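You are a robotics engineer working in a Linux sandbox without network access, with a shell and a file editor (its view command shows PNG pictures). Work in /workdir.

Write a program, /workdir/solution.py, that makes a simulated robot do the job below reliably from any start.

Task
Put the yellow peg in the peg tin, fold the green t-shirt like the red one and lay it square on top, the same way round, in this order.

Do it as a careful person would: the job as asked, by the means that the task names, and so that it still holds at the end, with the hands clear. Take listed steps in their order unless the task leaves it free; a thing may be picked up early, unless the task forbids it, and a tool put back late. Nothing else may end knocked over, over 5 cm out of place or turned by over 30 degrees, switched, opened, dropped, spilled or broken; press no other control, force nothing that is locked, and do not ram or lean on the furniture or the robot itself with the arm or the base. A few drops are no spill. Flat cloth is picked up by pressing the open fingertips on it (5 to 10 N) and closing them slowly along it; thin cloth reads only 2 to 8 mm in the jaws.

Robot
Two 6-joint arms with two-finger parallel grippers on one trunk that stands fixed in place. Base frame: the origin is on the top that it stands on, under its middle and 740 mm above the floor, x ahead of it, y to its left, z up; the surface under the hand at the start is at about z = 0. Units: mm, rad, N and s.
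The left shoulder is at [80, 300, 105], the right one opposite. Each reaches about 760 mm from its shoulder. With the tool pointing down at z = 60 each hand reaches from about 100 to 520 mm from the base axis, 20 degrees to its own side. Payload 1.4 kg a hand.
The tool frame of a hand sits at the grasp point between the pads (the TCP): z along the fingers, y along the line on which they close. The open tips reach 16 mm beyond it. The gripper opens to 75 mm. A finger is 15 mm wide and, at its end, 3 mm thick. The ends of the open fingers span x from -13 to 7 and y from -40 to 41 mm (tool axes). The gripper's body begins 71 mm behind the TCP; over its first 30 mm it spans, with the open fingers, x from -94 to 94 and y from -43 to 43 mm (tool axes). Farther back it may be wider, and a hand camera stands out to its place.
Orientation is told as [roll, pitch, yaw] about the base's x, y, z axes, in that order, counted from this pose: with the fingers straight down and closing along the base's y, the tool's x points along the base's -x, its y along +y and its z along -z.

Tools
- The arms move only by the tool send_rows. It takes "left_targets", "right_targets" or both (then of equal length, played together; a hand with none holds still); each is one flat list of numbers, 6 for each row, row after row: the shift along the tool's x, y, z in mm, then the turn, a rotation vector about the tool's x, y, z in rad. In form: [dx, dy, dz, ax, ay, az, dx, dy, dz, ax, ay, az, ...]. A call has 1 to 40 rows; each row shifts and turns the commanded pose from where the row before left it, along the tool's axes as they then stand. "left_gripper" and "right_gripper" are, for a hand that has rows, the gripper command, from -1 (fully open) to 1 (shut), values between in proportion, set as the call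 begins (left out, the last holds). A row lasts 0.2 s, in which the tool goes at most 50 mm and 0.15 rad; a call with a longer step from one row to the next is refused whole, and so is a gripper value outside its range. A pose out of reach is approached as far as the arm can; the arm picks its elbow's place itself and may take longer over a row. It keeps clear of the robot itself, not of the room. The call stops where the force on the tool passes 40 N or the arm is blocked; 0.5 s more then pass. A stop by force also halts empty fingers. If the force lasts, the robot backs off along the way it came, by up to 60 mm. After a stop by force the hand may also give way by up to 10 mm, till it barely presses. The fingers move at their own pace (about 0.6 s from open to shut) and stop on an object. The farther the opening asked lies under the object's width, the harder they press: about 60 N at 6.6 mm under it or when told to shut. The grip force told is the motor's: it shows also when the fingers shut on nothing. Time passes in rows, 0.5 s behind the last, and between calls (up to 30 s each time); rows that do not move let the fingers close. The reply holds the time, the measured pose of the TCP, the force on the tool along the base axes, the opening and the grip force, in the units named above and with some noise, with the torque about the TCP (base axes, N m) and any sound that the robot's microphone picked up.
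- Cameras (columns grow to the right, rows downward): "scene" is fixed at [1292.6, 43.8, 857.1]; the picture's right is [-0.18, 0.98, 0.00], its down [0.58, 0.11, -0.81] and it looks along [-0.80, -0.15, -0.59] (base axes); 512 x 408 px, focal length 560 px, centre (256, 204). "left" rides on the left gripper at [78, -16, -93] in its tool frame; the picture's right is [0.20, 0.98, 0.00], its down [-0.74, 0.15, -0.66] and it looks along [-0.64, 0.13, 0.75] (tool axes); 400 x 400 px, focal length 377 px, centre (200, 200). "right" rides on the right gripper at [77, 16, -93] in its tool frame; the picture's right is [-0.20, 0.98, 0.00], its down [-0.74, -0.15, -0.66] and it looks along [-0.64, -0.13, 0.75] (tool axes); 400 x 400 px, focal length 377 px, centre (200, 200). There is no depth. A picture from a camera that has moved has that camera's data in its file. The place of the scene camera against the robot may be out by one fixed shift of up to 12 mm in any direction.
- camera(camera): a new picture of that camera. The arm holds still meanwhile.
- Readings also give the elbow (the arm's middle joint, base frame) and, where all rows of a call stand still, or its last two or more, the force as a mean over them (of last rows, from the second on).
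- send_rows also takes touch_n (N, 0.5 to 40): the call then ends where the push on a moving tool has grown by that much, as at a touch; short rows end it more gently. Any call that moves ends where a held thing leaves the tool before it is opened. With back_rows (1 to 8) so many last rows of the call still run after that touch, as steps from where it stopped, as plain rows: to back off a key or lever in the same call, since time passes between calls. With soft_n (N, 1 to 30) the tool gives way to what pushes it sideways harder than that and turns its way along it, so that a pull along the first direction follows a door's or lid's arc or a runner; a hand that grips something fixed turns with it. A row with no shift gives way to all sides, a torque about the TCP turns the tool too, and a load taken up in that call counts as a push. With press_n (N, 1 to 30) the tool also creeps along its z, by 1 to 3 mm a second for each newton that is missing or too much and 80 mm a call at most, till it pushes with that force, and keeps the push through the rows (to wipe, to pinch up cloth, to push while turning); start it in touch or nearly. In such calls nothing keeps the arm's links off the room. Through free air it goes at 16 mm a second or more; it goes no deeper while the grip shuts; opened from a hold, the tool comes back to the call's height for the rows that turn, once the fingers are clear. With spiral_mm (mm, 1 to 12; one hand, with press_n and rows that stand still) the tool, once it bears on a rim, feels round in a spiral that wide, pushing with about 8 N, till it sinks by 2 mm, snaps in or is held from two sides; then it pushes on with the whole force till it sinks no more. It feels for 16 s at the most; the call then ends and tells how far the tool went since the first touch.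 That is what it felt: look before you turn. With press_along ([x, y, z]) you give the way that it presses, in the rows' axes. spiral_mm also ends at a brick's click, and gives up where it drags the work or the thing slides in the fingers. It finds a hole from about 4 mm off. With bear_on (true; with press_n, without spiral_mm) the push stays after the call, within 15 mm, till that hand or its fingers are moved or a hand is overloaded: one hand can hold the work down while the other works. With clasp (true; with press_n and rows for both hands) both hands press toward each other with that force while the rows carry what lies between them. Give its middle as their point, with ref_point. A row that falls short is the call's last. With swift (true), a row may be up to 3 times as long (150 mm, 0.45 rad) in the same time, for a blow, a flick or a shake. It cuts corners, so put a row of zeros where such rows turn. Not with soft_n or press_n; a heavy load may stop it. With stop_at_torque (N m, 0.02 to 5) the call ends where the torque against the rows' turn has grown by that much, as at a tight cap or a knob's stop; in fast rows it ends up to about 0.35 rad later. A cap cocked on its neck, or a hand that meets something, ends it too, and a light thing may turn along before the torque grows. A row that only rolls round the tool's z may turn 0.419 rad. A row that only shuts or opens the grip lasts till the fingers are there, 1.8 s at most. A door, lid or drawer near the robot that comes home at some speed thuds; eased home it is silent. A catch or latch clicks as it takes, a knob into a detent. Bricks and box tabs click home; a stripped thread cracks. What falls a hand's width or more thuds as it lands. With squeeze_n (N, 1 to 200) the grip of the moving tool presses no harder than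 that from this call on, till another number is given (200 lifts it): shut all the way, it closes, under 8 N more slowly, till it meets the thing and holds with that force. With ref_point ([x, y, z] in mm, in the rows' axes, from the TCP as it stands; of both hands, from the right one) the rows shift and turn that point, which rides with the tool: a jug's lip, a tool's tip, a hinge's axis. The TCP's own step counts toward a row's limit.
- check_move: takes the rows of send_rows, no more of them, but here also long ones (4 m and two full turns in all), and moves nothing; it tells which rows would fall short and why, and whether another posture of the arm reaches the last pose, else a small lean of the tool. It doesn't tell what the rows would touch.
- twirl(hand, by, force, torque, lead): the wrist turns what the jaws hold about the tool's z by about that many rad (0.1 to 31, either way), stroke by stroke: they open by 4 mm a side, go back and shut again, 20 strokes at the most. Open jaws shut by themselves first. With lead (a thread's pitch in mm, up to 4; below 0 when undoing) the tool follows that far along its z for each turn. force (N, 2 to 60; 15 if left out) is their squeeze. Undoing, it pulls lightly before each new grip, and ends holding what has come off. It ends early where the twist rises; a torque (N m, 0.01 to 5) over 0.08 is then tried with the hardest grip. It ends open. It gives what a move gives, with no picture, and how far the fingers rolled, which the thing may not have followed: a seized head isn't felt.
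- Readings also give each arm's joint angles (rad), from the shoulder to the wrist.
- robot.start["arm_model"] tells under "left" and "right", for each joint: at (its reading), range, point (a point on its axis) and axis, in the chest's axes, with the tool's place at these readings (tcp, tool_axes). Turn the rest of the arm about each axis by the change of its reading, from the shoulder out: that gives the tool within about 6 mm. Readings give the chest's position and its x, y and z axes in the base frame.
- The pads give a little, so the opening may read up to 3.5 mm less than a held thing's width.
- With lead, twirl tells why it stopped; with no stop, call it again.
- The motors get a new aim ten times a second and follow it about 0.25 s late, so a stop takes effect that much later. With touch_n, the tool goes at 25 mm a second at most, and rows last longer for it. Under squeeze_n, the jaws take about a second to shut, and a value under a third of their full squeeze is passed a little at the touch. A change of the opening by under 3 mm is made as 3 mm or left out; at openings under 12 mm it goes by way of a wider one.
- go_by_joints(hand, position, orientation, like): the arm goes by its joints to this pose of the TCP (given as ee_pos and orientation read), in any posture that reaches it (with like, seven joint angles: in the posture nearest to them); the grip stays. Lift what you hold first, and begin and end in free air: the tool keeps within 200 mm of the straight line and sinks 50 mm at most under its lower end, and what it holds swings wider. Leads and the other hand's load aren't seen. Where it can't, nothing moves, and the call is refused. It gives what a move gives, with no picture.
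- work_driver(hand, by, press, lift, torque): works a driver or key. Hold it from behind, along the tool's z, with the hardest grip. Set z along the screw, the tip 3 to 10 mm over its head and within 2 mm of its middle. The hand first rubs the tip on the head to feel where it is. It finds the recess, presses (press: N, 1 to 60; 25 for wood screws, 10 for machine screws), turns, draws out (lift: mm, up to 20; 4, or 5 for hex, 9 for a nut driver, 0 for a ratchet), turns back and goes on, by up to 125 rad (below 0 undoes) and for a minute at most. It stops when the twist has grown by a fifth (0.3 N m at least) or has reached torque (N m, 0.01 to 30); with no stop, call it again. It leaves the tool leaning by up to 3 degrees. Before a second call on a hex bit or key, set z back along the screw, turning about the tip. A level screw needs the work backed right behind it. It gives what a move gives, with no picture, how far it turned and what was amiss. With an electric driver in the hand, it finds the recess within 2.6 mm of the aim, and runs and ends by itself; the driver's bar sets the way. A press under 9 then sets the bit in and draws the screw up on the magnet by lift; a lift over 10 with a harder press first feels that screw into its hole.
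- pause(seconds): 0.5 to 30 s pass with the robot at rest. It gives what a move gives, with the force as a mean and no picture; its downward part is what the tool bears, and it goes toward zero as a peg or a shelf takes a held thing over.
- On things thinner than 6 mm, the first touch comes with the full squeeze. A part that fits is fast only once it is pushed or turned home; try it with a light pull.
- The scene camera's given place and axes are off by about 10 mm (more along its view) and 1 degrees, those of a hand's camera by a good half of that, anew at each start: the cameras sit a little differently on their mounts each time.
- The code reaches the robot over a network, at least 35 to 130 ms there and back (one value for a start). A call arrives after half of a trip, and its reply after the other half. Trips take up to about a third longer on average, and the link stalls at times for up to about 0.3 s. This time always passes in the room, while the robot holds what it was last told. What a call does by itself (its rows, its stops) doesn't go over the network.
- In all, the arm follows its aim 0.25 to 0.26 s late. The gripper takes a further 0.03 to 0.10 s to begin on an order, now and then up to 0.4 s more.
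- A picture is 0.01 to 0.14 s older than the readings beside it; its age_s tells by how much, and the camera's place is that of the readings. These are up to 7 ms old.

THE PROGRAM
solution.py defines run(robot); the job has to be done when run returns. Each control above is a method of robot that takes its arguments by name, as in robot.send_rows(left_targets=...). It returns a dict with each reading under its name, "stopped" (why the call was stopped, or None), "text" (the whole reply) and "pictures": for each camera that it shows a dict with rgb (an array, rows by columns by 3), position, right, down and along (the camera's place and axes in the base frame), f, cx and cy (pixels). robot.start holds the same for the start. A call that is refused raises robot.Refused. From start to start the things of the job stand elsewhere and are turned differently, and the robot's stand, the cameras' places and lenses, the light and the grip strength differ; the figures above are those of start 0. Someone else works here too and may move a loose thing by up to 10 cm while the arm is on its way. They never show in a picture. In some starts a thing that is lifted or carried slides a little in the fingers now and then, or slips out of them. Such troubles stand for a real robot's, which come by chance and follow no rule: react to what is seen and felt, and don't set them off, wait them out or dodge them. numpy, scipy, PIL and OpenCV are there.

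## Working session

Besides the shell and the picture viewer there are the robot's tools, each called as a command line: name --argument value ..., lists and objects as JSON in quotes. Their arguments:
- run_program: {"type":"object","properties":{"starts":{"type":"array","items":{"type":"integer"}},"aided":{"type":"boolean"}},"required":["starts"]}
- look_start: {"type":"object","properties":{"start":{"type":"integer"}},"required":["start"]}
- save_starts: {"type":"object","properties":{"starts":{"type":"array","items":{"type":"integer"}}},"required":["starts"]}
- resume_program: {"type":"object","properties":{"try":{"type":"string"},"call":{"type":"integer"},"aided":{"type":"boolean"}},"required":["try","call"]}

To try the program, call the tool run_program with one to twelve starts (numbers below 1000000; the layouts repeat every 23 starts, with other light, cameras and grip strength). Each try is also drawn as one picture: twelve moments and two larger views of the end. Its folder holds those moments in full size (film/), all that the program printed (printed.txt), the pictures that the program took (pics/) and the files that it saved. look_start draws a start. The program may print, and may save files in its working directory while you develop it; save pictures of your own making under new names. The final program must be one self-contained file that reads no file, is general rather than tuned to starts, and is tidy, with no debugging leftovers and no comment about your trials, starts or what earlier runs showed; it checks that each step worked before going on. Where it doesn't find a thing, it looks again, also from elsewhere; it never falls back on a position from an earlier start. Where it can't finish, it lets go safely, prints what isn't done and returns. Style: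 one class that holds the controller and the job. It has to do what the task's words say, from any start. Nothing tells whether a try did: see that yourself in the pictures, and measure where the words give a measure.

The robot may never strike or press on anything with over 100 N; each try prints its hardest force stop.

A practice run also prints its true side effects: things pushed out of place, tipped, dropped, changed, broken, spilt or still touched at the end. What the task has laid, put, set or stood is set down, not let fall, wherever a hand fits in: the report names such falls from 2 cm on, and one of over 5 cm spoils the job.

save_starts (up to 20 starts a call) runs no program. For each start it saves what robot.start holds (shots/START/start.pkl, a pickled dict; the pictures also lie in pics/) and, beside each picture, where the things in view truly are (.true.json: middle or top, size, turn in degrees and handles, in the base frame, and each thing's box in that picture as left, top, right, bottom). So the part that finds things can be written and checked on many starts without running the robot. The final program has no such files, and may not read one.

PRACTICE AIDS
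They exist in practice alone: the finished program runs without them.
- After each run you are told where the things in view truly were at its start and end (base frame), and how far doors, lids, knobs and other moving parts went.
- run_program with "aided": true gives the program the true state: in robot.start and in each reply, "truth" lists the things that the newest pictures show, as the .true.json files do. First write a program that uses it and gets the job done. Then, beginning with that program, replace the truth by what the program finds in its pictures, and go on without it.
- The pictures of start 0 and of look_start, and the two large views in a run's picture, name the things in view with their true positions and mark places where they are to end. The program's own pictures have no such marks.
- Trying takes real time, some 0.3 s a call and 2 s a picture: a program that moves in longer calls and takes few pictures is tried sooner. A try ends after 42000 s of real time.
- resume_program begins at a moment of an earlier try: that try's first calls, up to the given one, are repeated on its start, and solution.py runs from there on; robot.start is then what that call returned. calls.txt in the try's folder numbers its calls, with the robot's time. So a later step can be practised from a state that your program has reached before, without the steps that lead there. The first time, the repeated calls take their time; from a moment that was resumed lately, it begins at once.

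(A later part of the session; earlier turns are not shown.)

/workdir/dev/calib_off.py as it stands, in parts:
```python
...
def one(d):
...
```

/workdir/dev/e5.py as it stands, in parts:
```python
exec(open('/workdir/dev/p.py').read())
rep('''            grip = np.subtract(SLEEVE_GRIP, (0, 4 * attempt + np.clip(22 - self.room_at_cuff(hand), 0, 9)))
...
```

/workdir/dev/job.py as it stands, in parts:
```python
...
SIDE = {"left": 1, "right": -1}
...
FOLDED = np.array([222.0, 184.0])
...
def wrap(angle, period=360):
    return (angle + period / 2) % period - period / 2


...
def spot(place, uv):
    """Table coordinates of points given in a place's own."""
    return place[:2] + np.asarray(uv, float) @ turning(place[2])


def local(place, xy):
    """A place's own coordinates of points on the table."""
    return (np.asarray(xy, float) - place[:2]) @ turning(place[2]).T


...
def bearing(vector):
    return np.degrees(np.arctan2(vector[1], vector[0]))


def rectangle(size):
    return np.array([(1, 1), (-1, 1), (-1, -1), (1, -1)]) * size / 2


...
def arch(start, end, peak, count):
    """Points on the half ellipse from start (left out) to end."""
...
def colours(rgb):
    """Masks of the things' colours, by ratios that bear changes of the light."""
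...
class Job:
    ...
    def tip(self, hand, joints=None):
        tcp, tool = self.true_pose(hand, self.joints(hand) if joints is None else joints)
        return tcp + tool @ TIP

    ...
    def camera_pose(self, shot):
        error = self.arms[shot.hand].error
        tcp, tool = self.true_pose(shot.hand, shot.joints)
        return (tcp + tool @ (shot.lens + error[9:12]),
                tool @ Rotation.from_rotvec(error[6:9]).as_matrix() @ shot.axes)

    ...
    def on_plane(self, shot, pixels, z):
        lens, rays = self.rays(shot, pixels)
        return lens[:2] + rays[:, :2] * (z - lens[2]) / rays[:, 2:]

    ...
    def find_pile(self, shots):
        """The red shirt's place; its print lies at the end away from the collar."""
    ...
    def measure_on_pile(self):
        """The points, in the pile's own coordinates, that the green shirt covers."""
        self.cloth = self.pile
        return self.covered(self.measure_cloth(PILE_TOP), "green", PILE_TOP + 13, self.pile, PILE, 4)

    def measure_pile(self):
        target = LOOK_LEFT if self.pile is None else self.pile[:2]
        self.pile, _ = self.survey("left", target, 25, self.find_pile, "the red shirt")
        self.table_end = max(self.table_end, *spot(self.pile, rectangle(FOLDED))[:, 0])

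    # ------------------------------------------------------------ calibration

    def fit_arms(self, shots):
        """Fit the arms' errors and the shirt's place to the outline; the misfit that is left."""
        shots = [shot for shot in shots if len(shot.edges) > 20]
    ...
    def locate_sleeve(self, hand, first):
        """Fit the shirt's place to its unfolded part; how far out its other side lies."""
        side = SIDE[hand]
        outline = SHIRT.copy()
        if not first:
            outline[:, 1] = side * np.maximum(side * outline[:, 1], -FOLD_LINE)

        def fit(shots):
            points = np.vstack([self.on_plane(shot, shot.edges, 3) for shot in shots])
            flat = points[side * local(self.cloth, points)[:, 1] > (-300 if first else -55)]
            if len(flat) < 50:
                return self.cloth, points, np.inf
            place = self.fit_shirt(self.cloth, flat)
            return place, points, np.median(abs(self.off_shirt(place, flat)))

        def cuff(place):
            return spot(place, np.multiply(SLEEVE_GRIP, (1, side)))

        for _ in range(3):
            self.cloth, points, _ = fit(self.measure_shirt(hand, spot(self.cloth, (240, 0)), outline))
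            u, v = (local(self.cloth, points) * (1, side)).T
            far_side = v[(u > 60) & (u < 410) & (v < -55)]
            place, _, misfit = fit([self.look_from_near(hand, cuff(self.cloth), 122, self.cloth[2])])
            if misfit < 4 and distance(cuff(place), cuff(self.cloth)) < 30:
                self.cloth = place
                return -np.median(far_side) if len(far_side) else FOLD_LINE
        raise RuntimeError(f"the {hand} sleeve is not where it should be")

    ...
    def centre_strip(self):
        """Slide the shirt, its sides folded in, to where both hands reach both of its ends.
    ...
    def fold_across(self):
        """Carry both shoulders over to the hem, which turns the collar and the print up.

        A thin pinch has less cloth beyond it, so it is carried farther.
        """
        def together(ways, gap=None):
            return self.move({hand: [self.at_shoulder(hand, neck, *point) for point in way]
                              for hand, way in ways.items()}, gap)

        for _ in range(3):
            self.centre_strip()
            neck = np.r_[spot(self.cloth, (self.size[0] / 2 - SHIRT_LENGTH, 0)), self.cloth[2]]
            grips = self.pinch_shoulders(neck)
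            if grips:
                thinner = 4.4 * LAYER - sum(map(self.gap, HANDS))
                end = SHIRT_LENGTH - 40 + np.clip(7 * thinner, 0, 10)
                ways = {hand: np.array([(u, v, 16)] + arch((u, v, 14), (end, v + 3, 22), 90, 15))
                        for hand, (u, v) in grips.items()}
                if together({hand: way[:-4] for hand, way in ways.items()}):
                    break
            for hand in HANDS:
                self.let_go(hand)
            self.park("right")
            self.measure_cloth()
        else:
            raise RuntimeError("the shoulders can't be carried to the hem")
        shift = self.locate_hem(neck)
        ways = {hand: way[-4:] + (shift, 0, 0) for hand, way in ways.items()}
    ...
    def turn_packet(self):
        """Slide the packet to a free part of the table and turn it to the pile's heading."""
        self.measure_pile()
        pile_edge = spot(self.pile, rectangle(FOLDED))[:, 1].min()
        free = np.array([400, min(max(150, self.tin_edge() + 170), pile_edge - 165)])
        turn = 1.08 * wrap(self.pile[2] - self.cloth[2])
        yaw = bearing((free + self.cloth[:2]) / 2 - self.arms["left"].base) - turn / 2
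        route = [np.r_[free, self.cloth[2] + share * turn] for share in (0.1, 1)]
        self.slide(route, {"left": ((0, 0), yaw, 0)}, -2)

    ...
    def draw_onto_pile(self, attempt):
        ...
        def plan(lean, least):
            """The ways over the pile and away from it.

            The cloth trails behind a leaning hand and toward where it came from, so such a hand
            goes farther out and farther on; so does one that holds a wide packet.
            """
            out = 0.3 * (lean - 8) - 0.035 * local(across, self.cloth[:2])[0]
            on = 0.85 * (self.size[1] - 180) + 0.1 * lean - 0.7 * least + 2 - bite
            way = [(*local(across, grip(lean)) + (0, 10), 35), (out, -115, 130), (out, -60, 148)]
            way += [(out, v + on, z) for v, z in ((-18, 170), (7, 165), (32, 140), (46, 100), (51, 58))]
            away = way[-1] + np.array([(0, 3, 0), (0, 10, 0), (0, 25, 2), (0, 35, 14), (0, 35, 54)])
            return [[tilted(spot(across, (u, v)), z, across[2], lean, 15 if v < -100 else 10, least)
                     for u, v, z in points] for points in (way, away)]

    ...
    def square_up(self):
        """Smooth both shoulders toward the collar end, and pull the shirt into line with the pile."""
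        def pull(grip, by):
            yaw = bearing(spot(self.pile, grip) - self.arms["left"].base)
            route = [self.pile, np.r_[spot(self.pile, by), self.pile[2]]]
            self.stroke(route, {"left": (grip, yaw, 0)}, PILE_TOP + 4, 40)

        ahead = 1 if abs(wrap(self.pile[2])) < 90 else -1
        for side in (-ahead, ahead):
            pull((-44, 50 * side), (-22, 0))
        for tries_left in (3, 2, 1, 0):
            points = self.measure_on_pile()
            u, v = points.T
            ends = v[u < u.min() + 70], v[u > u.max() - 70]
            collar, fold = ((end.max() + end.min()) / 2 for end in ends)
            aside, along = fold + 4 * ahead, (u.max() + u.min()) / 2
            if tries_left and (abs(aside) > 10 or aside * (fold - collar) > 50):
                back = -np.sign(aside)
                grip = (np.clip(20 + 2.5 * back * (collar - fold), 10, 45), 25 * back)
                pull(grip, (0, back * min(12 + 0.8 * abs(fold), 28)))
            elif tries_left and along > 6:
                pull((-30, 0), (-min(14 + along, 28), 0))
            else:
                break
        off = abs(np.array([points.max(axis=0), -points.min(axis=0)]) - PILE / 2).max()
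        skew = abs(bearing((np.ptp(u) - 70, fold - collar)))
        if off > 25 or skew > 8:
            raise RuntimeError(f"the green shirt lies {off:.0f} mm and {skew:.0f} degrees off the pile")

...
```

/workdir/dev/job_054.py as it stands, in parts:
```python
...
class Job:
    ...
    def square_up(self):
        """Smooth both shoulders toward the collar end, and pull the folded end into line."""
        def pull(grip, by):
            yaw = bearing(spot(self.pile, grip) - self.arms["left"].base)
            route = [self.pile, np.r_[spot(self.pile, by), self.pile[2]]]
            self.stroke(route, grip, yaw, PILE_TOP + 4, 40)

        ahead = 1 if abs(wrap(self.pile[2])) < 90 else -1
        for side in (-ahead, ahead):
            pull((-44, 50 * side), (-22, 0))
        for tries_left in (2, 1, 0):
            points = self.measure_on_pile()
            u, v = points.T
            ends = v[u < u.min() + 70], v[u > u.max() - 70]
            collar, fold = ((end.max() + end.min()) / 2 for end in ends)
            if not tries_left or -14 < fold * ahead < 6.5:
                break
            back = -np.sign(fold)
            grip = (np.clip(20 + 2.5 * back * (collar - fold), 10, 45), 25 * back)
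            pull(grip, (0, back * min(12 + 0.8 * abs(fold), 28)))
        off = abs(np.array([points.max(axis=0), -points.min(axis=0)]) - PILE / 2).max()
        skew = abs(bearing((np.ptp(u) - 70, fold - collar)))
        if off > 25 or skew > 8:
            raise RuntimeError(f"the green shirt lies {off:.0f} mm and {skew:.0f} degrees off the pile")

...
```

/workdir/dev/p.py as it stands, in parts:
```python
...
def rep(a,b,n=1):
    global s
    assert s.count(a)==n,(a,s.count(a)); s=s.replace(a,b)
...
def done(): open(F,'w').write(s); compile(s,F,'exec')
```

View /workdir/view/b0.png

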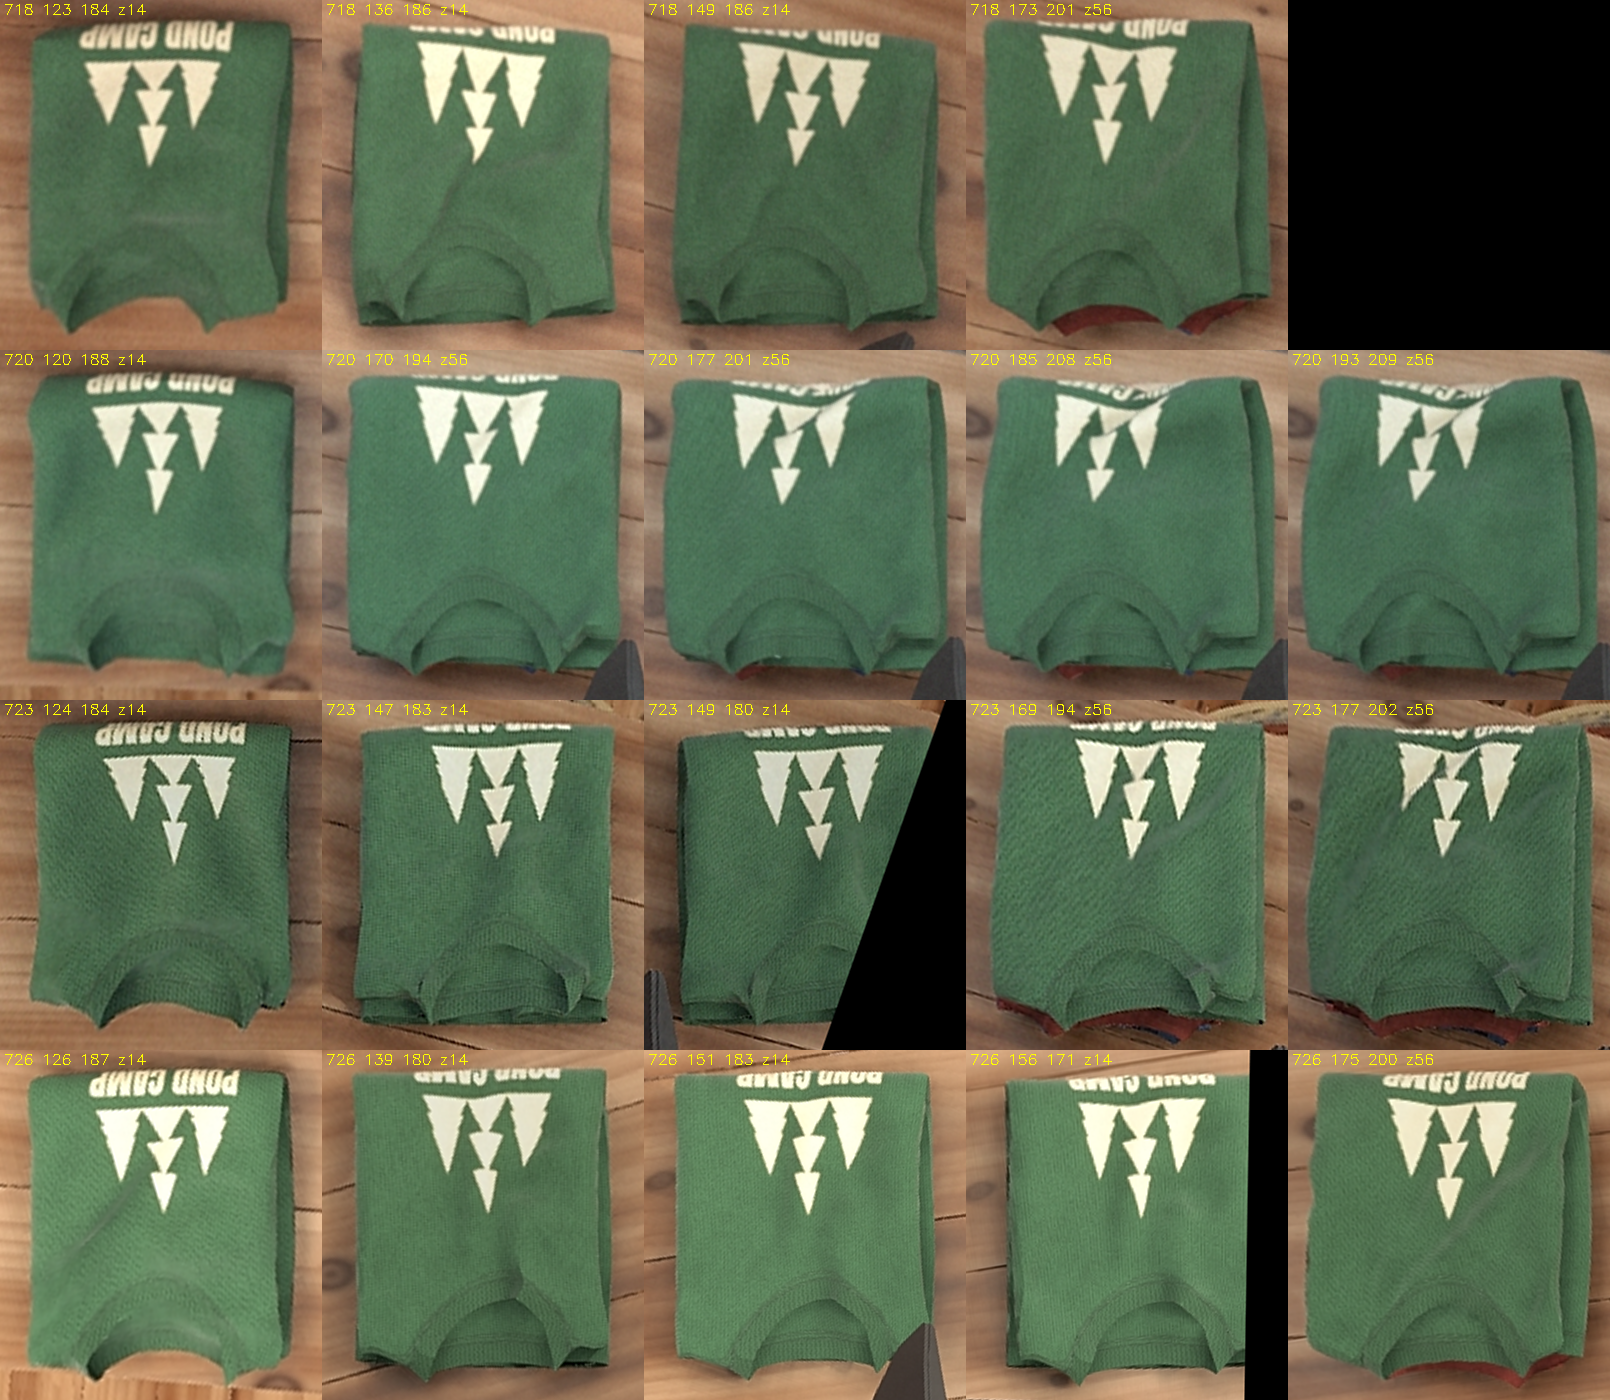

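View /workdir/view/b1.png

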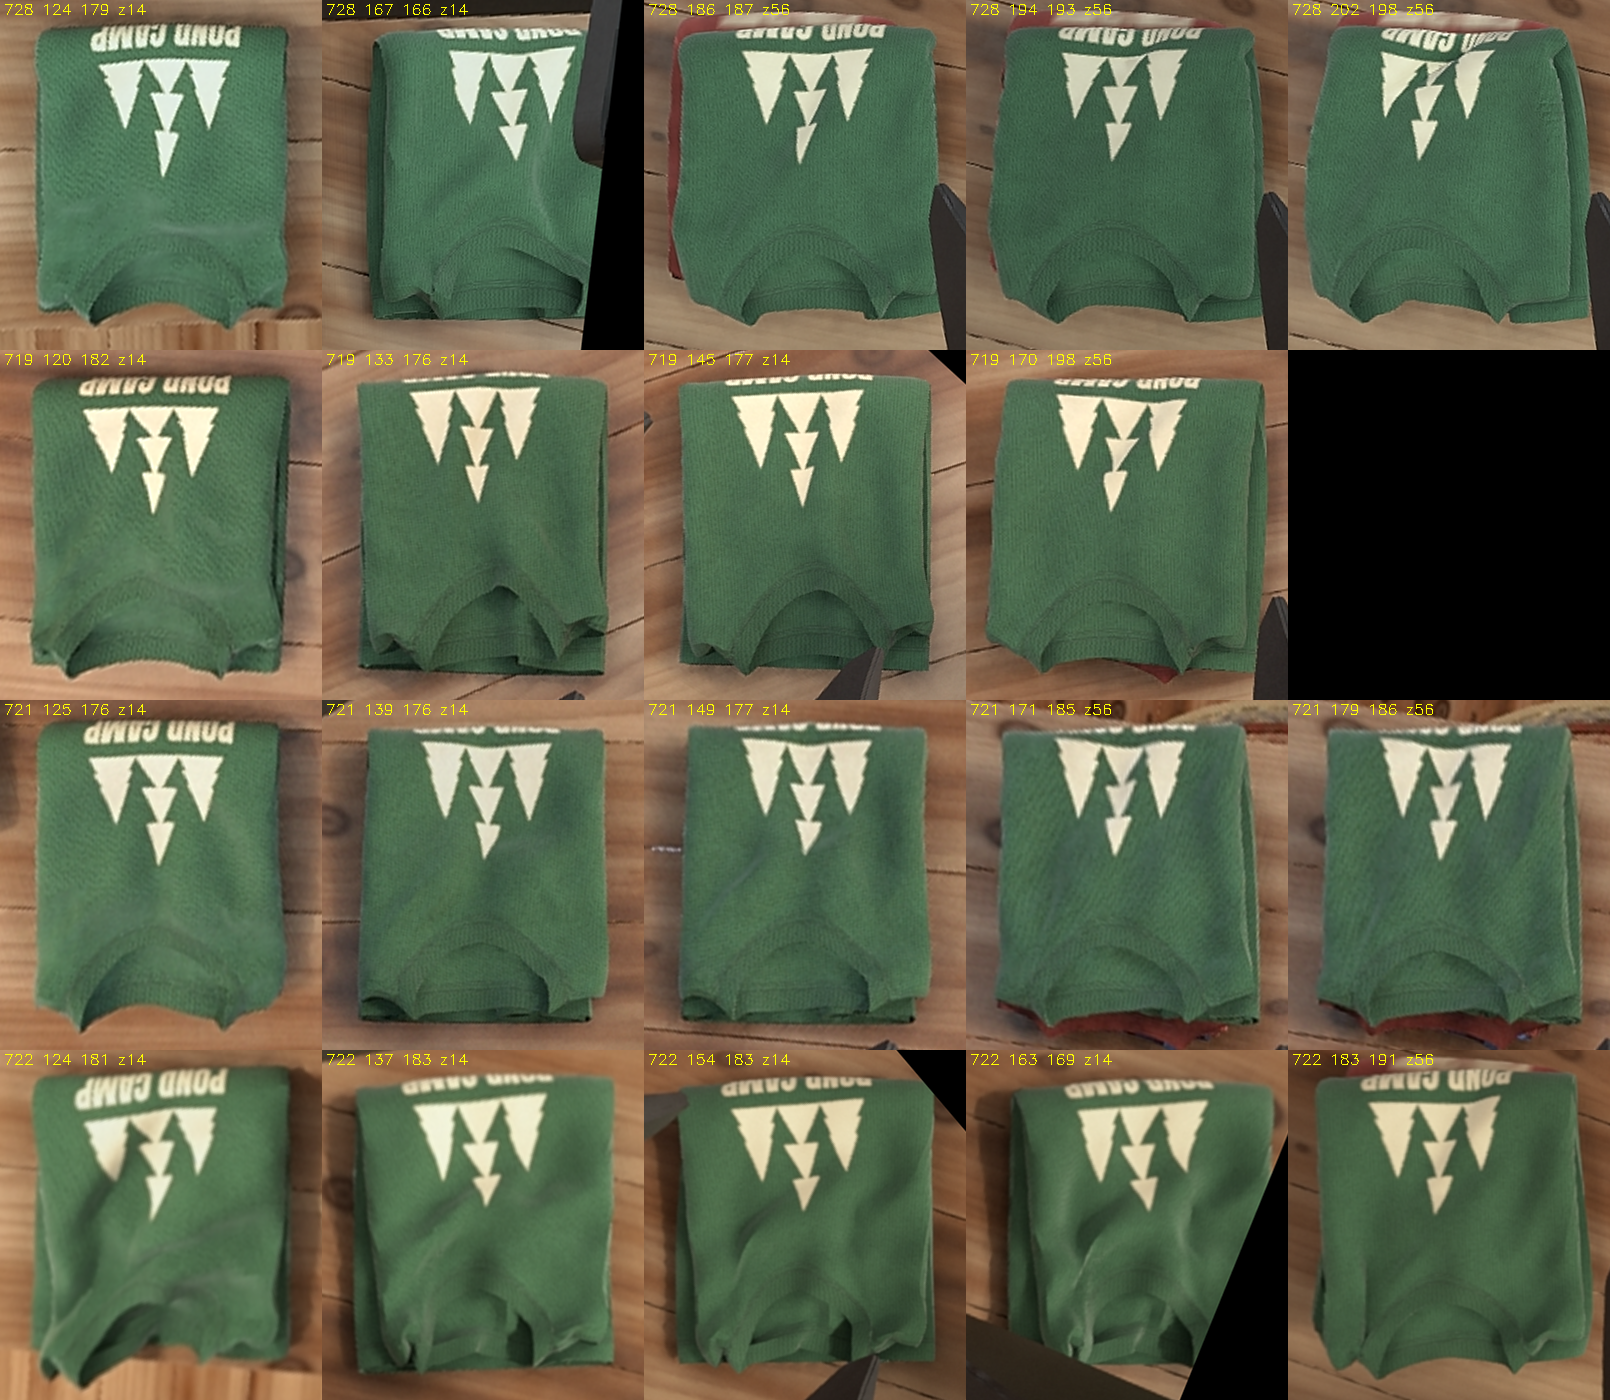

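save_starts --starts '[698,699,700,701,702,703,704,705,706,707,708,709,710,711,713,714,715,716,717,697]'

```text
shots/698: start.pkl, pics/000_scene.true.json, pics/000_right.true.json, pics/000_left.true.json
shots/699: start.pkl, pics/000_scene.true.json, pics/000_right.true.json, pics/000_left.true.json
shots/700: start.pkl, pics/000_scene.true.json, pics/000_right.true.json, pics/000_left.true.json
shots/701: start.pkl, pics/000_scene.true.json, pics/000_right.true.json, pics/000_left.true.json
shots/702: start.pkl, pics/000_scene.true.json, pics/000_right.true.json, pics/000_left.true.json
shots/703: start.pkl, pics/000_scene.true.json, pics/000_right.true.json, pics/000_left.true.json
shots/704: start.pkl, pics/000_scene.true.json, pics/000_right.true.json, pics/000_left.true.json
shots/705: start.pkl, pics/000_scene.true.json, pics/000_right.true.json, pics/000_left.true.json
shots/706: start.pkl, pics/000_scene.true.json, pics/000_right.true.json, pics/000_left.true.json
shots/707: start.pkl, pics/000_scene.true.json, pics/000_right.true.json, pics/000_left.true.json
shots/708: start.pkl, pics/000_scene.true.json, pics/000_right.true.json, pics/000_left.true.json
shots/709: start.pkl, pics/000_scene.true.json, pics/000_right.true.json, pics/000_left.true.json
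shots/710: start.pkl, pics/000_scene.true.json, pics/000_right.true.json, pics/000_left.true.json
shots/711: start.pkl, pics/000_scene.true.json, pics/000_right.true.json, pics/000_left.true.json
shots/713: start.pkl, pics/000_scene.true.json, pics/000_right.true.json, pics/000_left.true.json
shots/714: start.pkl, pics/000_scene.true.json, pics/000_right.true.json, pics/000_left.true.json
shots/715: start.pkl, pics/000_scene.true.json, pics/000_right.true.json, pics/000_left.true.json
shots/716: start.pkl, pics/000_scene.true.json, pics/000_right.true.json, pics/000_left.true.json
shots/717: start.pkl, pics/000_scene.true.json, pics/000_right.true.json, pics/000_left.true.json
shots/697: start.pkl, pics/000_scene.true.json, pics/000_right.true.json, pics/000_left.true.json
```

```bash
cd /workdir && cat > dev/shift.py <<'EOF'
import sys; sys.path.insert(0,'/workdir/dev')
from calib_off import *
def seq(d):
    j,S,k=one(d); out=[]; pile=None; L=[s for s in S[k+4:] if s.hand=='left']
    sc=[j.find_pile([s]) for s in L]; i=max(i for i,s in enumerate(sc) if s[1]>.93*max(x[1] for x in sc)); pile=sc[i][0]
    for q,s in enumerate(L):
        lens,ax=j.camera_pose(s)
        if lens[2]<330: continue
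        g=s.colours['green']&(s.clear>0); n,l,st,c=cv2.connectedComponentsWithStats(g.astype('u1'))
        if n<2: continue
        m=l==1+st[1:,4].argmax(); ys,xs=np.nonzero(m)
        if xs.min()<2 or ys.min()<2 or xs.max()>397 or ys.max()>397: continue
        z=56 if q>i else 14
        P=j.on_plane(s,np.c_[xs,ys],z); (cx,cy),(w,h),a=cv2.minAreaRect(P.astype('f4'))
        if max(w,h)>270 or min(w,h)<160: continue
        hull=cv2.fillConvexPoly(np.zeros(m.shape,'u1'),cv2.convexHull(np.c_[xs,ys].astype('i4')),1); hull=cv2.erode(hull,np.ones((21,21)))>0
        yy,xx=np.nonzero(hull&~g)
        if len(xx)<50: continue
        W=j.on_plane(s,np.c_[xx,yy],z); pr=J.bearing(W.mean(0)-(cx,cy)); a=pr+J.wrap(a-pr,90); pl=np.array([cx,cy,a])
        uv=J.local(pl,P); w_=J.local(pl,W); w_=w_[w_[:,0]>5]; tip=w_[w_[:,0]<np.percentile(w_[:,0],0.5)+18].mean(0)
        band=uv[abs(uv[:,0]+10)<25,1]; dl,dr=band.max()-tip[1],tip[1]-band.min()
        if z==56:
            pv=J.local(pile,P); out.append(f"| L{dl:.0f} R{dr:.0f} w{np.ptp(pv[:,1]):.0f} v{(pv[:,1].max()+pv[:,1].min())/2:+.0f} u{(pv[:,0].max()+pv[:,0].min())/2:+.0f} a{J.wrap(a-pile[2]):+.0f}")
        else: out.append(f"({dl:.0f},{dr:.0f})")
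    return d[5:8]+' '+d[-3:]+f' pile {pile[0]:.0f},{pile[1]:.0f},{pile[2]:.0f} '+' '.join(out)
if __name__=='__main__':
    with Pool(4) as P:
        for t in P.map(seq,sys.argv[1:]): print(t)
EOF
nproc; ls -d runs/05[7-9]* runs/06* | tr '\n' ' '
```

```text
2
runs/057_start694 runs/057_start695 runs/057_start696 runs/057_start697 runs/057_start698 runs/057_start699 runs/057_start700 runs/057_start701 runs/057_start702 runs/057_start703 runs/057_start704 runs/057_start705 runs/058_start696 runs/059_start696 runs/059_start697 runs/059_start699 runs/059_start704 runs/060_start706 runs/060_start707 runs/060_start708 runs/060_start709 runs/060_start710 runs/060_start711 runs/060_start712 runs/060_start713 runs/060_start714 runs/060_start715 runs/060_start716 runs/060_start717 runs/061_start661 runs/061_start675 runs/061_start677 runs/061_start712 runs/062_start718 runs/062_start719 runs/062_start720 runs/062_start721 runs/062_start722 runs/062_start723 runs/062_start724 runs/062_start725 runs/062_start726 runs/062_start727 runs/062_start728 runs/062_start729 
```

```bash
cd /workdir && sed -i 's/Pool(4)/Pool(2)/' dev/shift.py dev/measure.py dev/before.py && time OMP_NUM_THREADS=1 python3 dev/shift.py runs/057_start{697,698,699,700,701,702,703,704,705} runs/060_start7{06,07,08,09,10,11,13,14,15,16,17} runs/062_start7*; diff dev/job_057.py dev/job_062.py | grep -n "on = "
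```

```text
057 697 pile 410,508,15 (99,90) (105,92) (102,94) | L100 R95 w201 v-17 u-1 a+5
057 698 pile 498,556,5 (90,78) (95,75) (93,77) | L88 R89 w195 v-3 u-3 a+11 | L91 R85 w186 v-12 u-0 a+8 | L94 R82 w185 v-15 u-2 a+9
057 699 pile 222,562,17 (93,89) (98,89) (78,130) | L101 R103 w205 v-9 u-10 a+1 | L93 R114 w205 v-5 u-6 a+4
057 700 pile 476,578,15 (95,97) (98,97) (94,98) (96,78) | L91 R104 w213 v+4 u+9 a+5 | L96 R102 w210 v-6 u+12 a+3 | L101 R99 w209 v-8 u+12 a+2 | L103 R97 w208 v-9 u+12 a+2
057 701 pile 354,432,-8 (98,92) (99,91) (100,92) | L95 R92 w190 v-15 u-2 a+1 | L92 R96 w189 v-9 u+0 a+3
057 702 pile 356,488,-18 (89,88) (89,86) | L87 R92 w191 v+11 u+3 a+5 | L103 R81 w185 v+2 u+3 a+1
057 703 pile 384,558,-11 (95,82) (97,82) (97,81) | L101 R88 w191 v-7 u-3 a-0
057 704 pile 428,442,26 (95,88) (102,84) (101,85) | L92 R92 w192 v-2 u+5 a+1 | L99 R89 w192 v-3 u+1 a+4
057 705 pile 230,592,14 (84,88) (91,89) (87,89) | L87 R101 w188 v-6 u-9 a+0
060 706 pile 450,534,29 (88,87) (94,88) (92,89) | L90 R90 w187 v-6 u-5 a+5
060 707 pile 308,564,5 (94,80) (97,79) (94,81) | L89 R101 w196 v-14 u+18 a+9 | L90 R96 w194 v-13 u+10 a+10
060 708 pile 448,560,-29 (85,95) (84,95) (85,95) | L95 R110 w206 v+3 u-2 a-1
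060 709 pile 482,402,5 (93,84) (97,84) (96,84) | L94 R89 w192 v-2 u-0 a-4
060 710 pile 374,566,0 (88,84) (93,79) (89,84) | L87 R92 w194 v-1 u+4 a+6 | L93 R85 w187 v-8 u+6 a+1
060 711 pile 318,546,0 (93,92) (95,91) (93,93) | L95 R98 w197 v-9 u-9 a-0
060 713 pile 494,482,10 (88,82) (96,79) (93,80) | L87 R97 w186 v-13 u-8 a+1
060 714 pile 428,394,-2 (87,94) (92,92) (91,92) | L88 R98 w194 v-9 u-6 a+6
060 715 pile 314,422,5 (93,81) (95,80) (93,81)
060 716 pile 438,462,15 (87,91) (91,88) (88,89) | L87 R99 w188 v-0 u+6 a+2
060 717 pile 454,592,38 (99,89) (103,91) (102,92) | L85 R98 w206 v-21 u-1 a-10 | L84 R104 w203 v-15 u+1 a-8 | L83 R111 w207 v-11 u+1 a-7 | L82 R116 w211 v-10 u+1 a-7
062 718 pile 368,586,14 (85,95) (89,92) (88,97) | L86 R114 w201 v-10 u+0 a-0
062 719 pile 366,444,-19 (85,93) (82,91) (84,90) | L86 R109 w195 v-13 u+1 a+8
062 720 pile 412,506,13 (89,94) (98,89) (96,89) | L91 R101 w198 v-15 u-1 a-2 | L86 R115 w204 v-11 u-0 a-3 | L83 R125 w211 v-6 u+1 a-2 | L84 R126 w211 v-5 u+2 a-2
062 721 pile 496,554,4 (86,87) (90,84) (90,84) | L83 R100 w191 v-13 u+7 a+3 | L84 R98 w191 v-13 u+5 a+4
062 722 pile 222,562,17 (85,94) (93,90) | L83 R103 w192 v-4 u-18 a+2
062 723 pile 476,576,15 (96,82) (99,79) (98,79) | L102 R91 w195 v-14 u+0 a+1 | L98 R103 w203 v-11 u+2 a+1
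062 724 pile 352,436,-9 (89,99) (96,93) (96,95) | L89 R99 w188 v-8 u-6 a+0
062 725 pile 346,488,-19 (92,94) (91,92) | L89 R95 w209 v+18 u+18 a+7 | L98 R90 w204 v+7 u+22 a+4
062 726 pile 388,560,-11 (93,92) (92,87) (93,90) | L100 R100 w201 v-5 u+8 a+3
062 727 pile 428,444,26 (85,94) (93,93) (91,97) | L85 R103 w192 v+1 u+5 a+2
062 728 pile 226,592,15 (92,86) (101,83) | L91 R90 w193 v-19 u-12 a-3 | L88 R104 w193 v-15 u-12 a-1 | L77 R118 w197 v-12 u-11 a-1
062 729 pile 450,536,30 (81,99) (95,85) (89,90) | L85 R105 w195 v-2 u-10 a+0
real	6m27.314s
user	12m15.533s
sys	0m3.805s
```

```bash
cd /workdir && cat dev/p.py && python3 - <<'EOF'
exec(open('/workdir/dev/p.py').read())
rep('''        self.table_end = max(self.table_end, *spot(self.pile, rectangle(FOLDED))[:, 0])
''','''        self.table_end = max(self.table_end, *spot(self.pile, rectangle(FOLDED))[:, 0])

    def pile_sense(self):
        """1 if the pile's collar end is toward the robot, else -1."""
        return 1 if abs(wrap(self.pile[2])) < 90 else -1
''')
rep('''        A thin pinch has less cloth beyond it, so it is carried farther.
        """
''','''        A thin pinch has less cloth beyond it, so it is carried farther. The shoulders are laid a
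        little aside, against the way that the upper half creeps when it is drawn onto the pile.
        """
''')
rep('''        for _ in range(3):
            self.centre_strip()
''','''        self.measure_pile()
        spread = {hand: 3 + 7 * side * self.pile_sense() for hand, side in SIDE.items()}
        for _ in range(3):
            self.centre_strip()
''')
rep('''                ways = {hand: np.array([(u, v, 16)] + arch((u, v, 14), (end, v + 3, 22), 90, 15))
                        for hand, (u, v) in grips.items()}
''','''                ways = {hand: np.array([(u, v, 16)]
                                       + arch((u, v, 14), (end, v + spread[hand], 22), 90, 15))
                        for hand, (u, v) in grips.items()}
''')
rep("0.1 * lean - 0.7 * least + 2 - bite","0.1 * lean - 0.7 * least + 7 - bite")
rep('''        """Smooth both shoulders toward the collar end, and pull the shirt into line with the pile."""
''','''        """Smooth both shoulders toward the collar end, and pull the shirt into line with the pile.

        A pull back the way the shirt came evens its halves, but a pull onward parts them, so more
        slack is left on that side.
        """
''')
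rep('''        ahead = 1 if abs(wrap(self.pile[2])) < 90 else -1
        for side in (-ahead, ahead):
''','''        sense = self.pile_sense()
        for side in (-sense, sense):
''')
rep('''        for tries_left in (3, 2, 1, 0):
            points = self.measure_on_pile()''','''        for tries_left in (2, 1, 0):
            points = self.measure_on_pile()''')
rep('''            aside, along = fold + 4 * ahead, (u.max() + u.min()) / 2
            if tries_left and (abs(aside) > 10 or aside * (fold - collar) > 50):
                back = -np.sign(aside)
''','''            along, slack = (u.max() + u.min()) / 2, 10 if fold * sense > 0 else 20
            if tries_left and (abs(fold) > slack or fold * (fold - collar) > slack ** 2 / 2):
                back = -np.sign(fold)
''')
done()
EOF
diff dev/job_062.py dev/job.py; awk 'length>104' dev/job.py; cat dev/dry.py | head -70
```

```text
F='/workdir/dev/job.py'
s=open(F).read()
def rep(a,b,n=1):
    global s
    assert s.count(a)==n,(a,s.count(a)); s=s.replace(a,b)
def between(a,b,new):
    global s
    i=s.index(a); j=s.index(b,i); s=s[:i]+new+s[j:]
def done(): open(F,'w').write(s); compile(s,F,'exec')
566a567,570
>     def pile_sense(self):
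>         """1 if the pile's collar end is toward the robot, else -1."""
>         return 1 if abs(wrap(self.pile[2])) < 90 else -1
> 
904c908,909
<         A thin pinch has less cloth beyond it, so it is carried farther.
---
>         A thin pinch has less cloth beyond it, so it is carried farther. The shoulders are laid a
>         little aside, against the way that the upper half creeps when it is drawn onto the pile.
909a915,916
>         self.measure_pile()
>         spread = {hand: 3 + 7 * side * self.pile_sense() for hand, side in SIDE.items()}
917c924,925
<                 ways = {hand: np.array([(u, v, 16)] + arch((u, v, 14), (end, v + 3, 22), 90, 15))
---
>                 ways = {hand: np.array([(u, v, 16)]
>                                        + arch((u, v, 14), (end, v + spread[hand], 22), 90, 15))
995c1003
<             on = 0.85 * (self.size[1] - 180) + 0.1 * lean - 0.7 * least + 2 - bite
---
>             on = 0.85 * (self.size[1] - 180) + 0.1 * lean - 0.7 * least + 7 - bite
1029c1037,1041
<         """Smooth both shoulders toward the collar end, and pull the shirt into line with the pile."""
---
>         """Smooth both shoulders toward the collar end, and pull the shirt into line with the pile.
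> 
>         A pull back the way the shirt came evens its halves, but a pull onward parts them, so more
>         slack is left on that side.
>         """
1035,1036c1047,1048
<         ahead = 1 if abs(wrap(self.pile[2])) < 90 else -1
<         for side in (-ahead, ahead):
---
>         sense = self.pile_sense()
>         for side in (-sense, sense):
1038c1050
<         for tries_left in (3, 2, 1, 0):
---
>         for tries_left in (2, 1, 0):
1043,1045c1055,1057
<             aside, along = fold + 4 * ahead, (u.max() + u.min()) / 2
<             if tries_left and (abs(aside) > 10 or aside * (fold - collar) > 50):
<                 back = -np.sign(aside)
---
>             along, slack = (u.max() + u.min()) / 2, 10 if fold * sense > 0 else 20
>             if tries_left and (abs(fold) > slack or fold * (fold - collar) > slack ** 2 / 2):
>                 back = -np.sign(fold)
"""dry run of job.py: kinematics, self-collision model and a flat-colour renderer"""
import sys,pickle,time,numpy as np,cv2
sys.path.insert(0,'/workdir/dev')
import job as J, coll
from fake import Fake
from kin import Rot
LAY=pickle.load(open('/workdir/dev/layouts.pkl','rb'))
class Dry(J.Job):
    def __init__(s,robot,n):
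        super().__init__(robot); L=LAY[n%23]; g=L['green t-shirt']; c=np.array(g['own_corners'])[:2,:2].mean(0); o=np.array(g['neck'][:2])
        P=lambda k,d=0:np.r_[L[k]['centre'][:2],L[k]['yaw']+d]
        s.w=dict(shirt=np.r_[o,J.bearing(c-o)],out=J.SHIRT.copy(),peg=P('yellow peg'),tin=P('peg tin',-90),pile=P('folded red t-shirt',-90),z=3); robot.camera=s.render; s.stage=''; s.looks=0; s.low={}
    def render(s,camera):
        a=s.arms[camera]; p,R=s.forward(a,s.joints(camera)); c=p+R@a.lens; A=R@a.lens_axes; im=np.zeros((400,400,3),'u1'); im[:]=(170,130,100); w=s.w; s.looks+=1
        def draw(poly,z,col):
            Q=np.vstack([np.linspace(a,b,20) for a,b in zip(poly,np.roll(poly,-1,0))]); Q=(np.c_[Q,np.full(len(Q),z)]-c)@A; Q=Q[Q[:,2]>20]
            if len(Q)>2: cv2.fillPoly(im,[((Q[:,:2]/Q[:,2:]*377+199.5)*16).astype('i4')],col,shift=4)
        draw(J.spot(w['pile'],J.rectangle(np.array([222,178]))),32,(160,70,70)); draw(J.spot(w['pile'],J.rectangle(np.array([70,90]))+[60,0]),32,(220,215,200))
        if s.size is not None and s.size[0]>300: o=J.SHIRT-J.SHIRT_MIDDLE; o[:,1]=np.clip(o[:,1],-89,89); draw(J.spot(s.cloth,o),3,(60,110,70))
        elif s.size is not None: draw(J.spot(s.cloth,J.rectangle(s.size)),55 if s.stage[:2]=='sq' else 12,(60,110,70))
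        else: draw(J.spot(w['shirt'],w['out']),3,(60,110,70))
        draw(J.spot(w['tin'],J.rectangle(J.TIN)),35,(120,120,120)); draw(J.spot(w['tin'],J.rectangle(np.array([90,34]))+[0,-28]),18,(170,130,100)); draw(J.spot(w['peg'],J.rectangle(J.PEG)),10,(200,170,40))
        return dict(pictures={camera:dict(rgb=im,position=c,right=A[:,0],down=A[:,1],along=A[:,2],f=377.,cx=200,cy=200)})
    def gap(s,h): g=super().gap(h); return 15 if g<=5 and 'peg' in s.stage else g
    def set_peg_down(s,slot,*a,**k): super().set_peg_down(slot,*a,**k); s.w['peg']=slot
    def fold_side(s,h,first):
        super().fold_side(h,first); sg=J.SIDE[h]; o=s.w['out']; o[:,1]=sg*np.minimum(sg*o[:,1],89); s.w['shirt'][1]+=20*sg
    def survey(s,h,t,sl,find,name,shots=()):
        def f(x):
            r=find(x); print("     ",name,np.round(r[0]),round(r[1],2)) if V else 0; return r
        return super().survey(h,t,sl,f,name,shots)
    def move(s,paths,*a,**k):
        n=len(s.robot.trace); r=super().move(paths,*a,**k)
        return r
    def steps(s):
        def wrap(n,f):
            def g():
                s.stage=n; t=time.time(); s.robot.tag=n; f(); print(f'  {n}: t={s.readings["time"]} cpu={time.time()-t:.1f} looks={s.looks}') if V else 0
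            return n,g
        return [wrap(*x) for x in super().steps()]
import fake
V='-v' in sys.argv
for a in sys.argv[1:]:
    if a=='-v': continue
    n=int(a); r=Fake(n); r.tag=''; seen={}
    def pr(*x,r=r,seen=seen):
        k=(r.tag,x[0]); v=min(x[-1]) if 'near' in x[0] else -x[3]
        if k not in seen or v<seen[k][0]: seen[k]=(v,x[1:],r.r['left_ee_pos'],r.r['right_ee_pos'])
    fake.print=pr; print('==',n); j=Dry(r,n); j.run(); print('  time',r.r['time'],'looks',j.looks)
    for k,v in seen.items(): print('  ',k,v[1],np.round(v[2]),np.round(v[3]))
```

```bash
cd /workdir && cp dev/job.py dev/job_063.py && ls shots | tr '\n' ' ' | cut -c1-600; echo; (OMP_NUM_THREADS=1 timeout 280 python3 dev/dry.py 718 719 720 722 724 > dev/d1.txt 2>&1 &  OMP_NUM_THREADS=1 timeout 280 python3 dev/dry.py 717 715 713 708 727 > dev/d2.txt 2>&1; wait); cat dev/d1.txt dev/d2.txt | cut -c1-220
```

```text
0 1 10 11 12 13 14 15 16 17 18 19 2 20 21 22 23 24 25 26 27 28 29 3 30 31 32 33 34 35 36 37 38 39 4 5 6 697 698 699 7 700 701 702 703 704 705 706 707 708 709 710 711 713 714 715 716 717 718 719 720 721 722 723 724 725 726 727 728 729 8 9 

== 718
The peg is in the tin and the green shirt lies folded on the red one.
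  time 317.8 looks 37
== 719
The peg is in the tin and the green shirt lies folded on the red one.
  time 309.0 looks 37
== 720
The peg is in the tin and the green shirt lies folded on the red one.
  time 326.2 looks 37
== 722
The peg is in the tin and the green shirt lies folded on the red one.
  time 314.4 looks 37
== 724
The peg is in the tin and the green shirt lies folded on the red one.
  time 320.4 looks 39
== 717
The peg is in the tin and the green shirt lies folded on the red one.
  time 323.8 looks 37
== 715
The peg is in the tin and the green shirt lies folded on the red one.
  time 314.6 looks 39
== 713
The peg is in the tin and the green shirt lies folded on the red one.
  time 301.6 looks 36
== 708
The peg is in the tin and the green shirt lies folded on the red one.
  time 287.6 looks 33
== 727
The peg is in the tin and the green shirt lies folded on the red one.
  time 317.4 looks 39
```

```bash
cd /workdir && cp dev/job.py solution.py && cmp solution.py dev/job_063.py && echo ready
```

```text
ready
```

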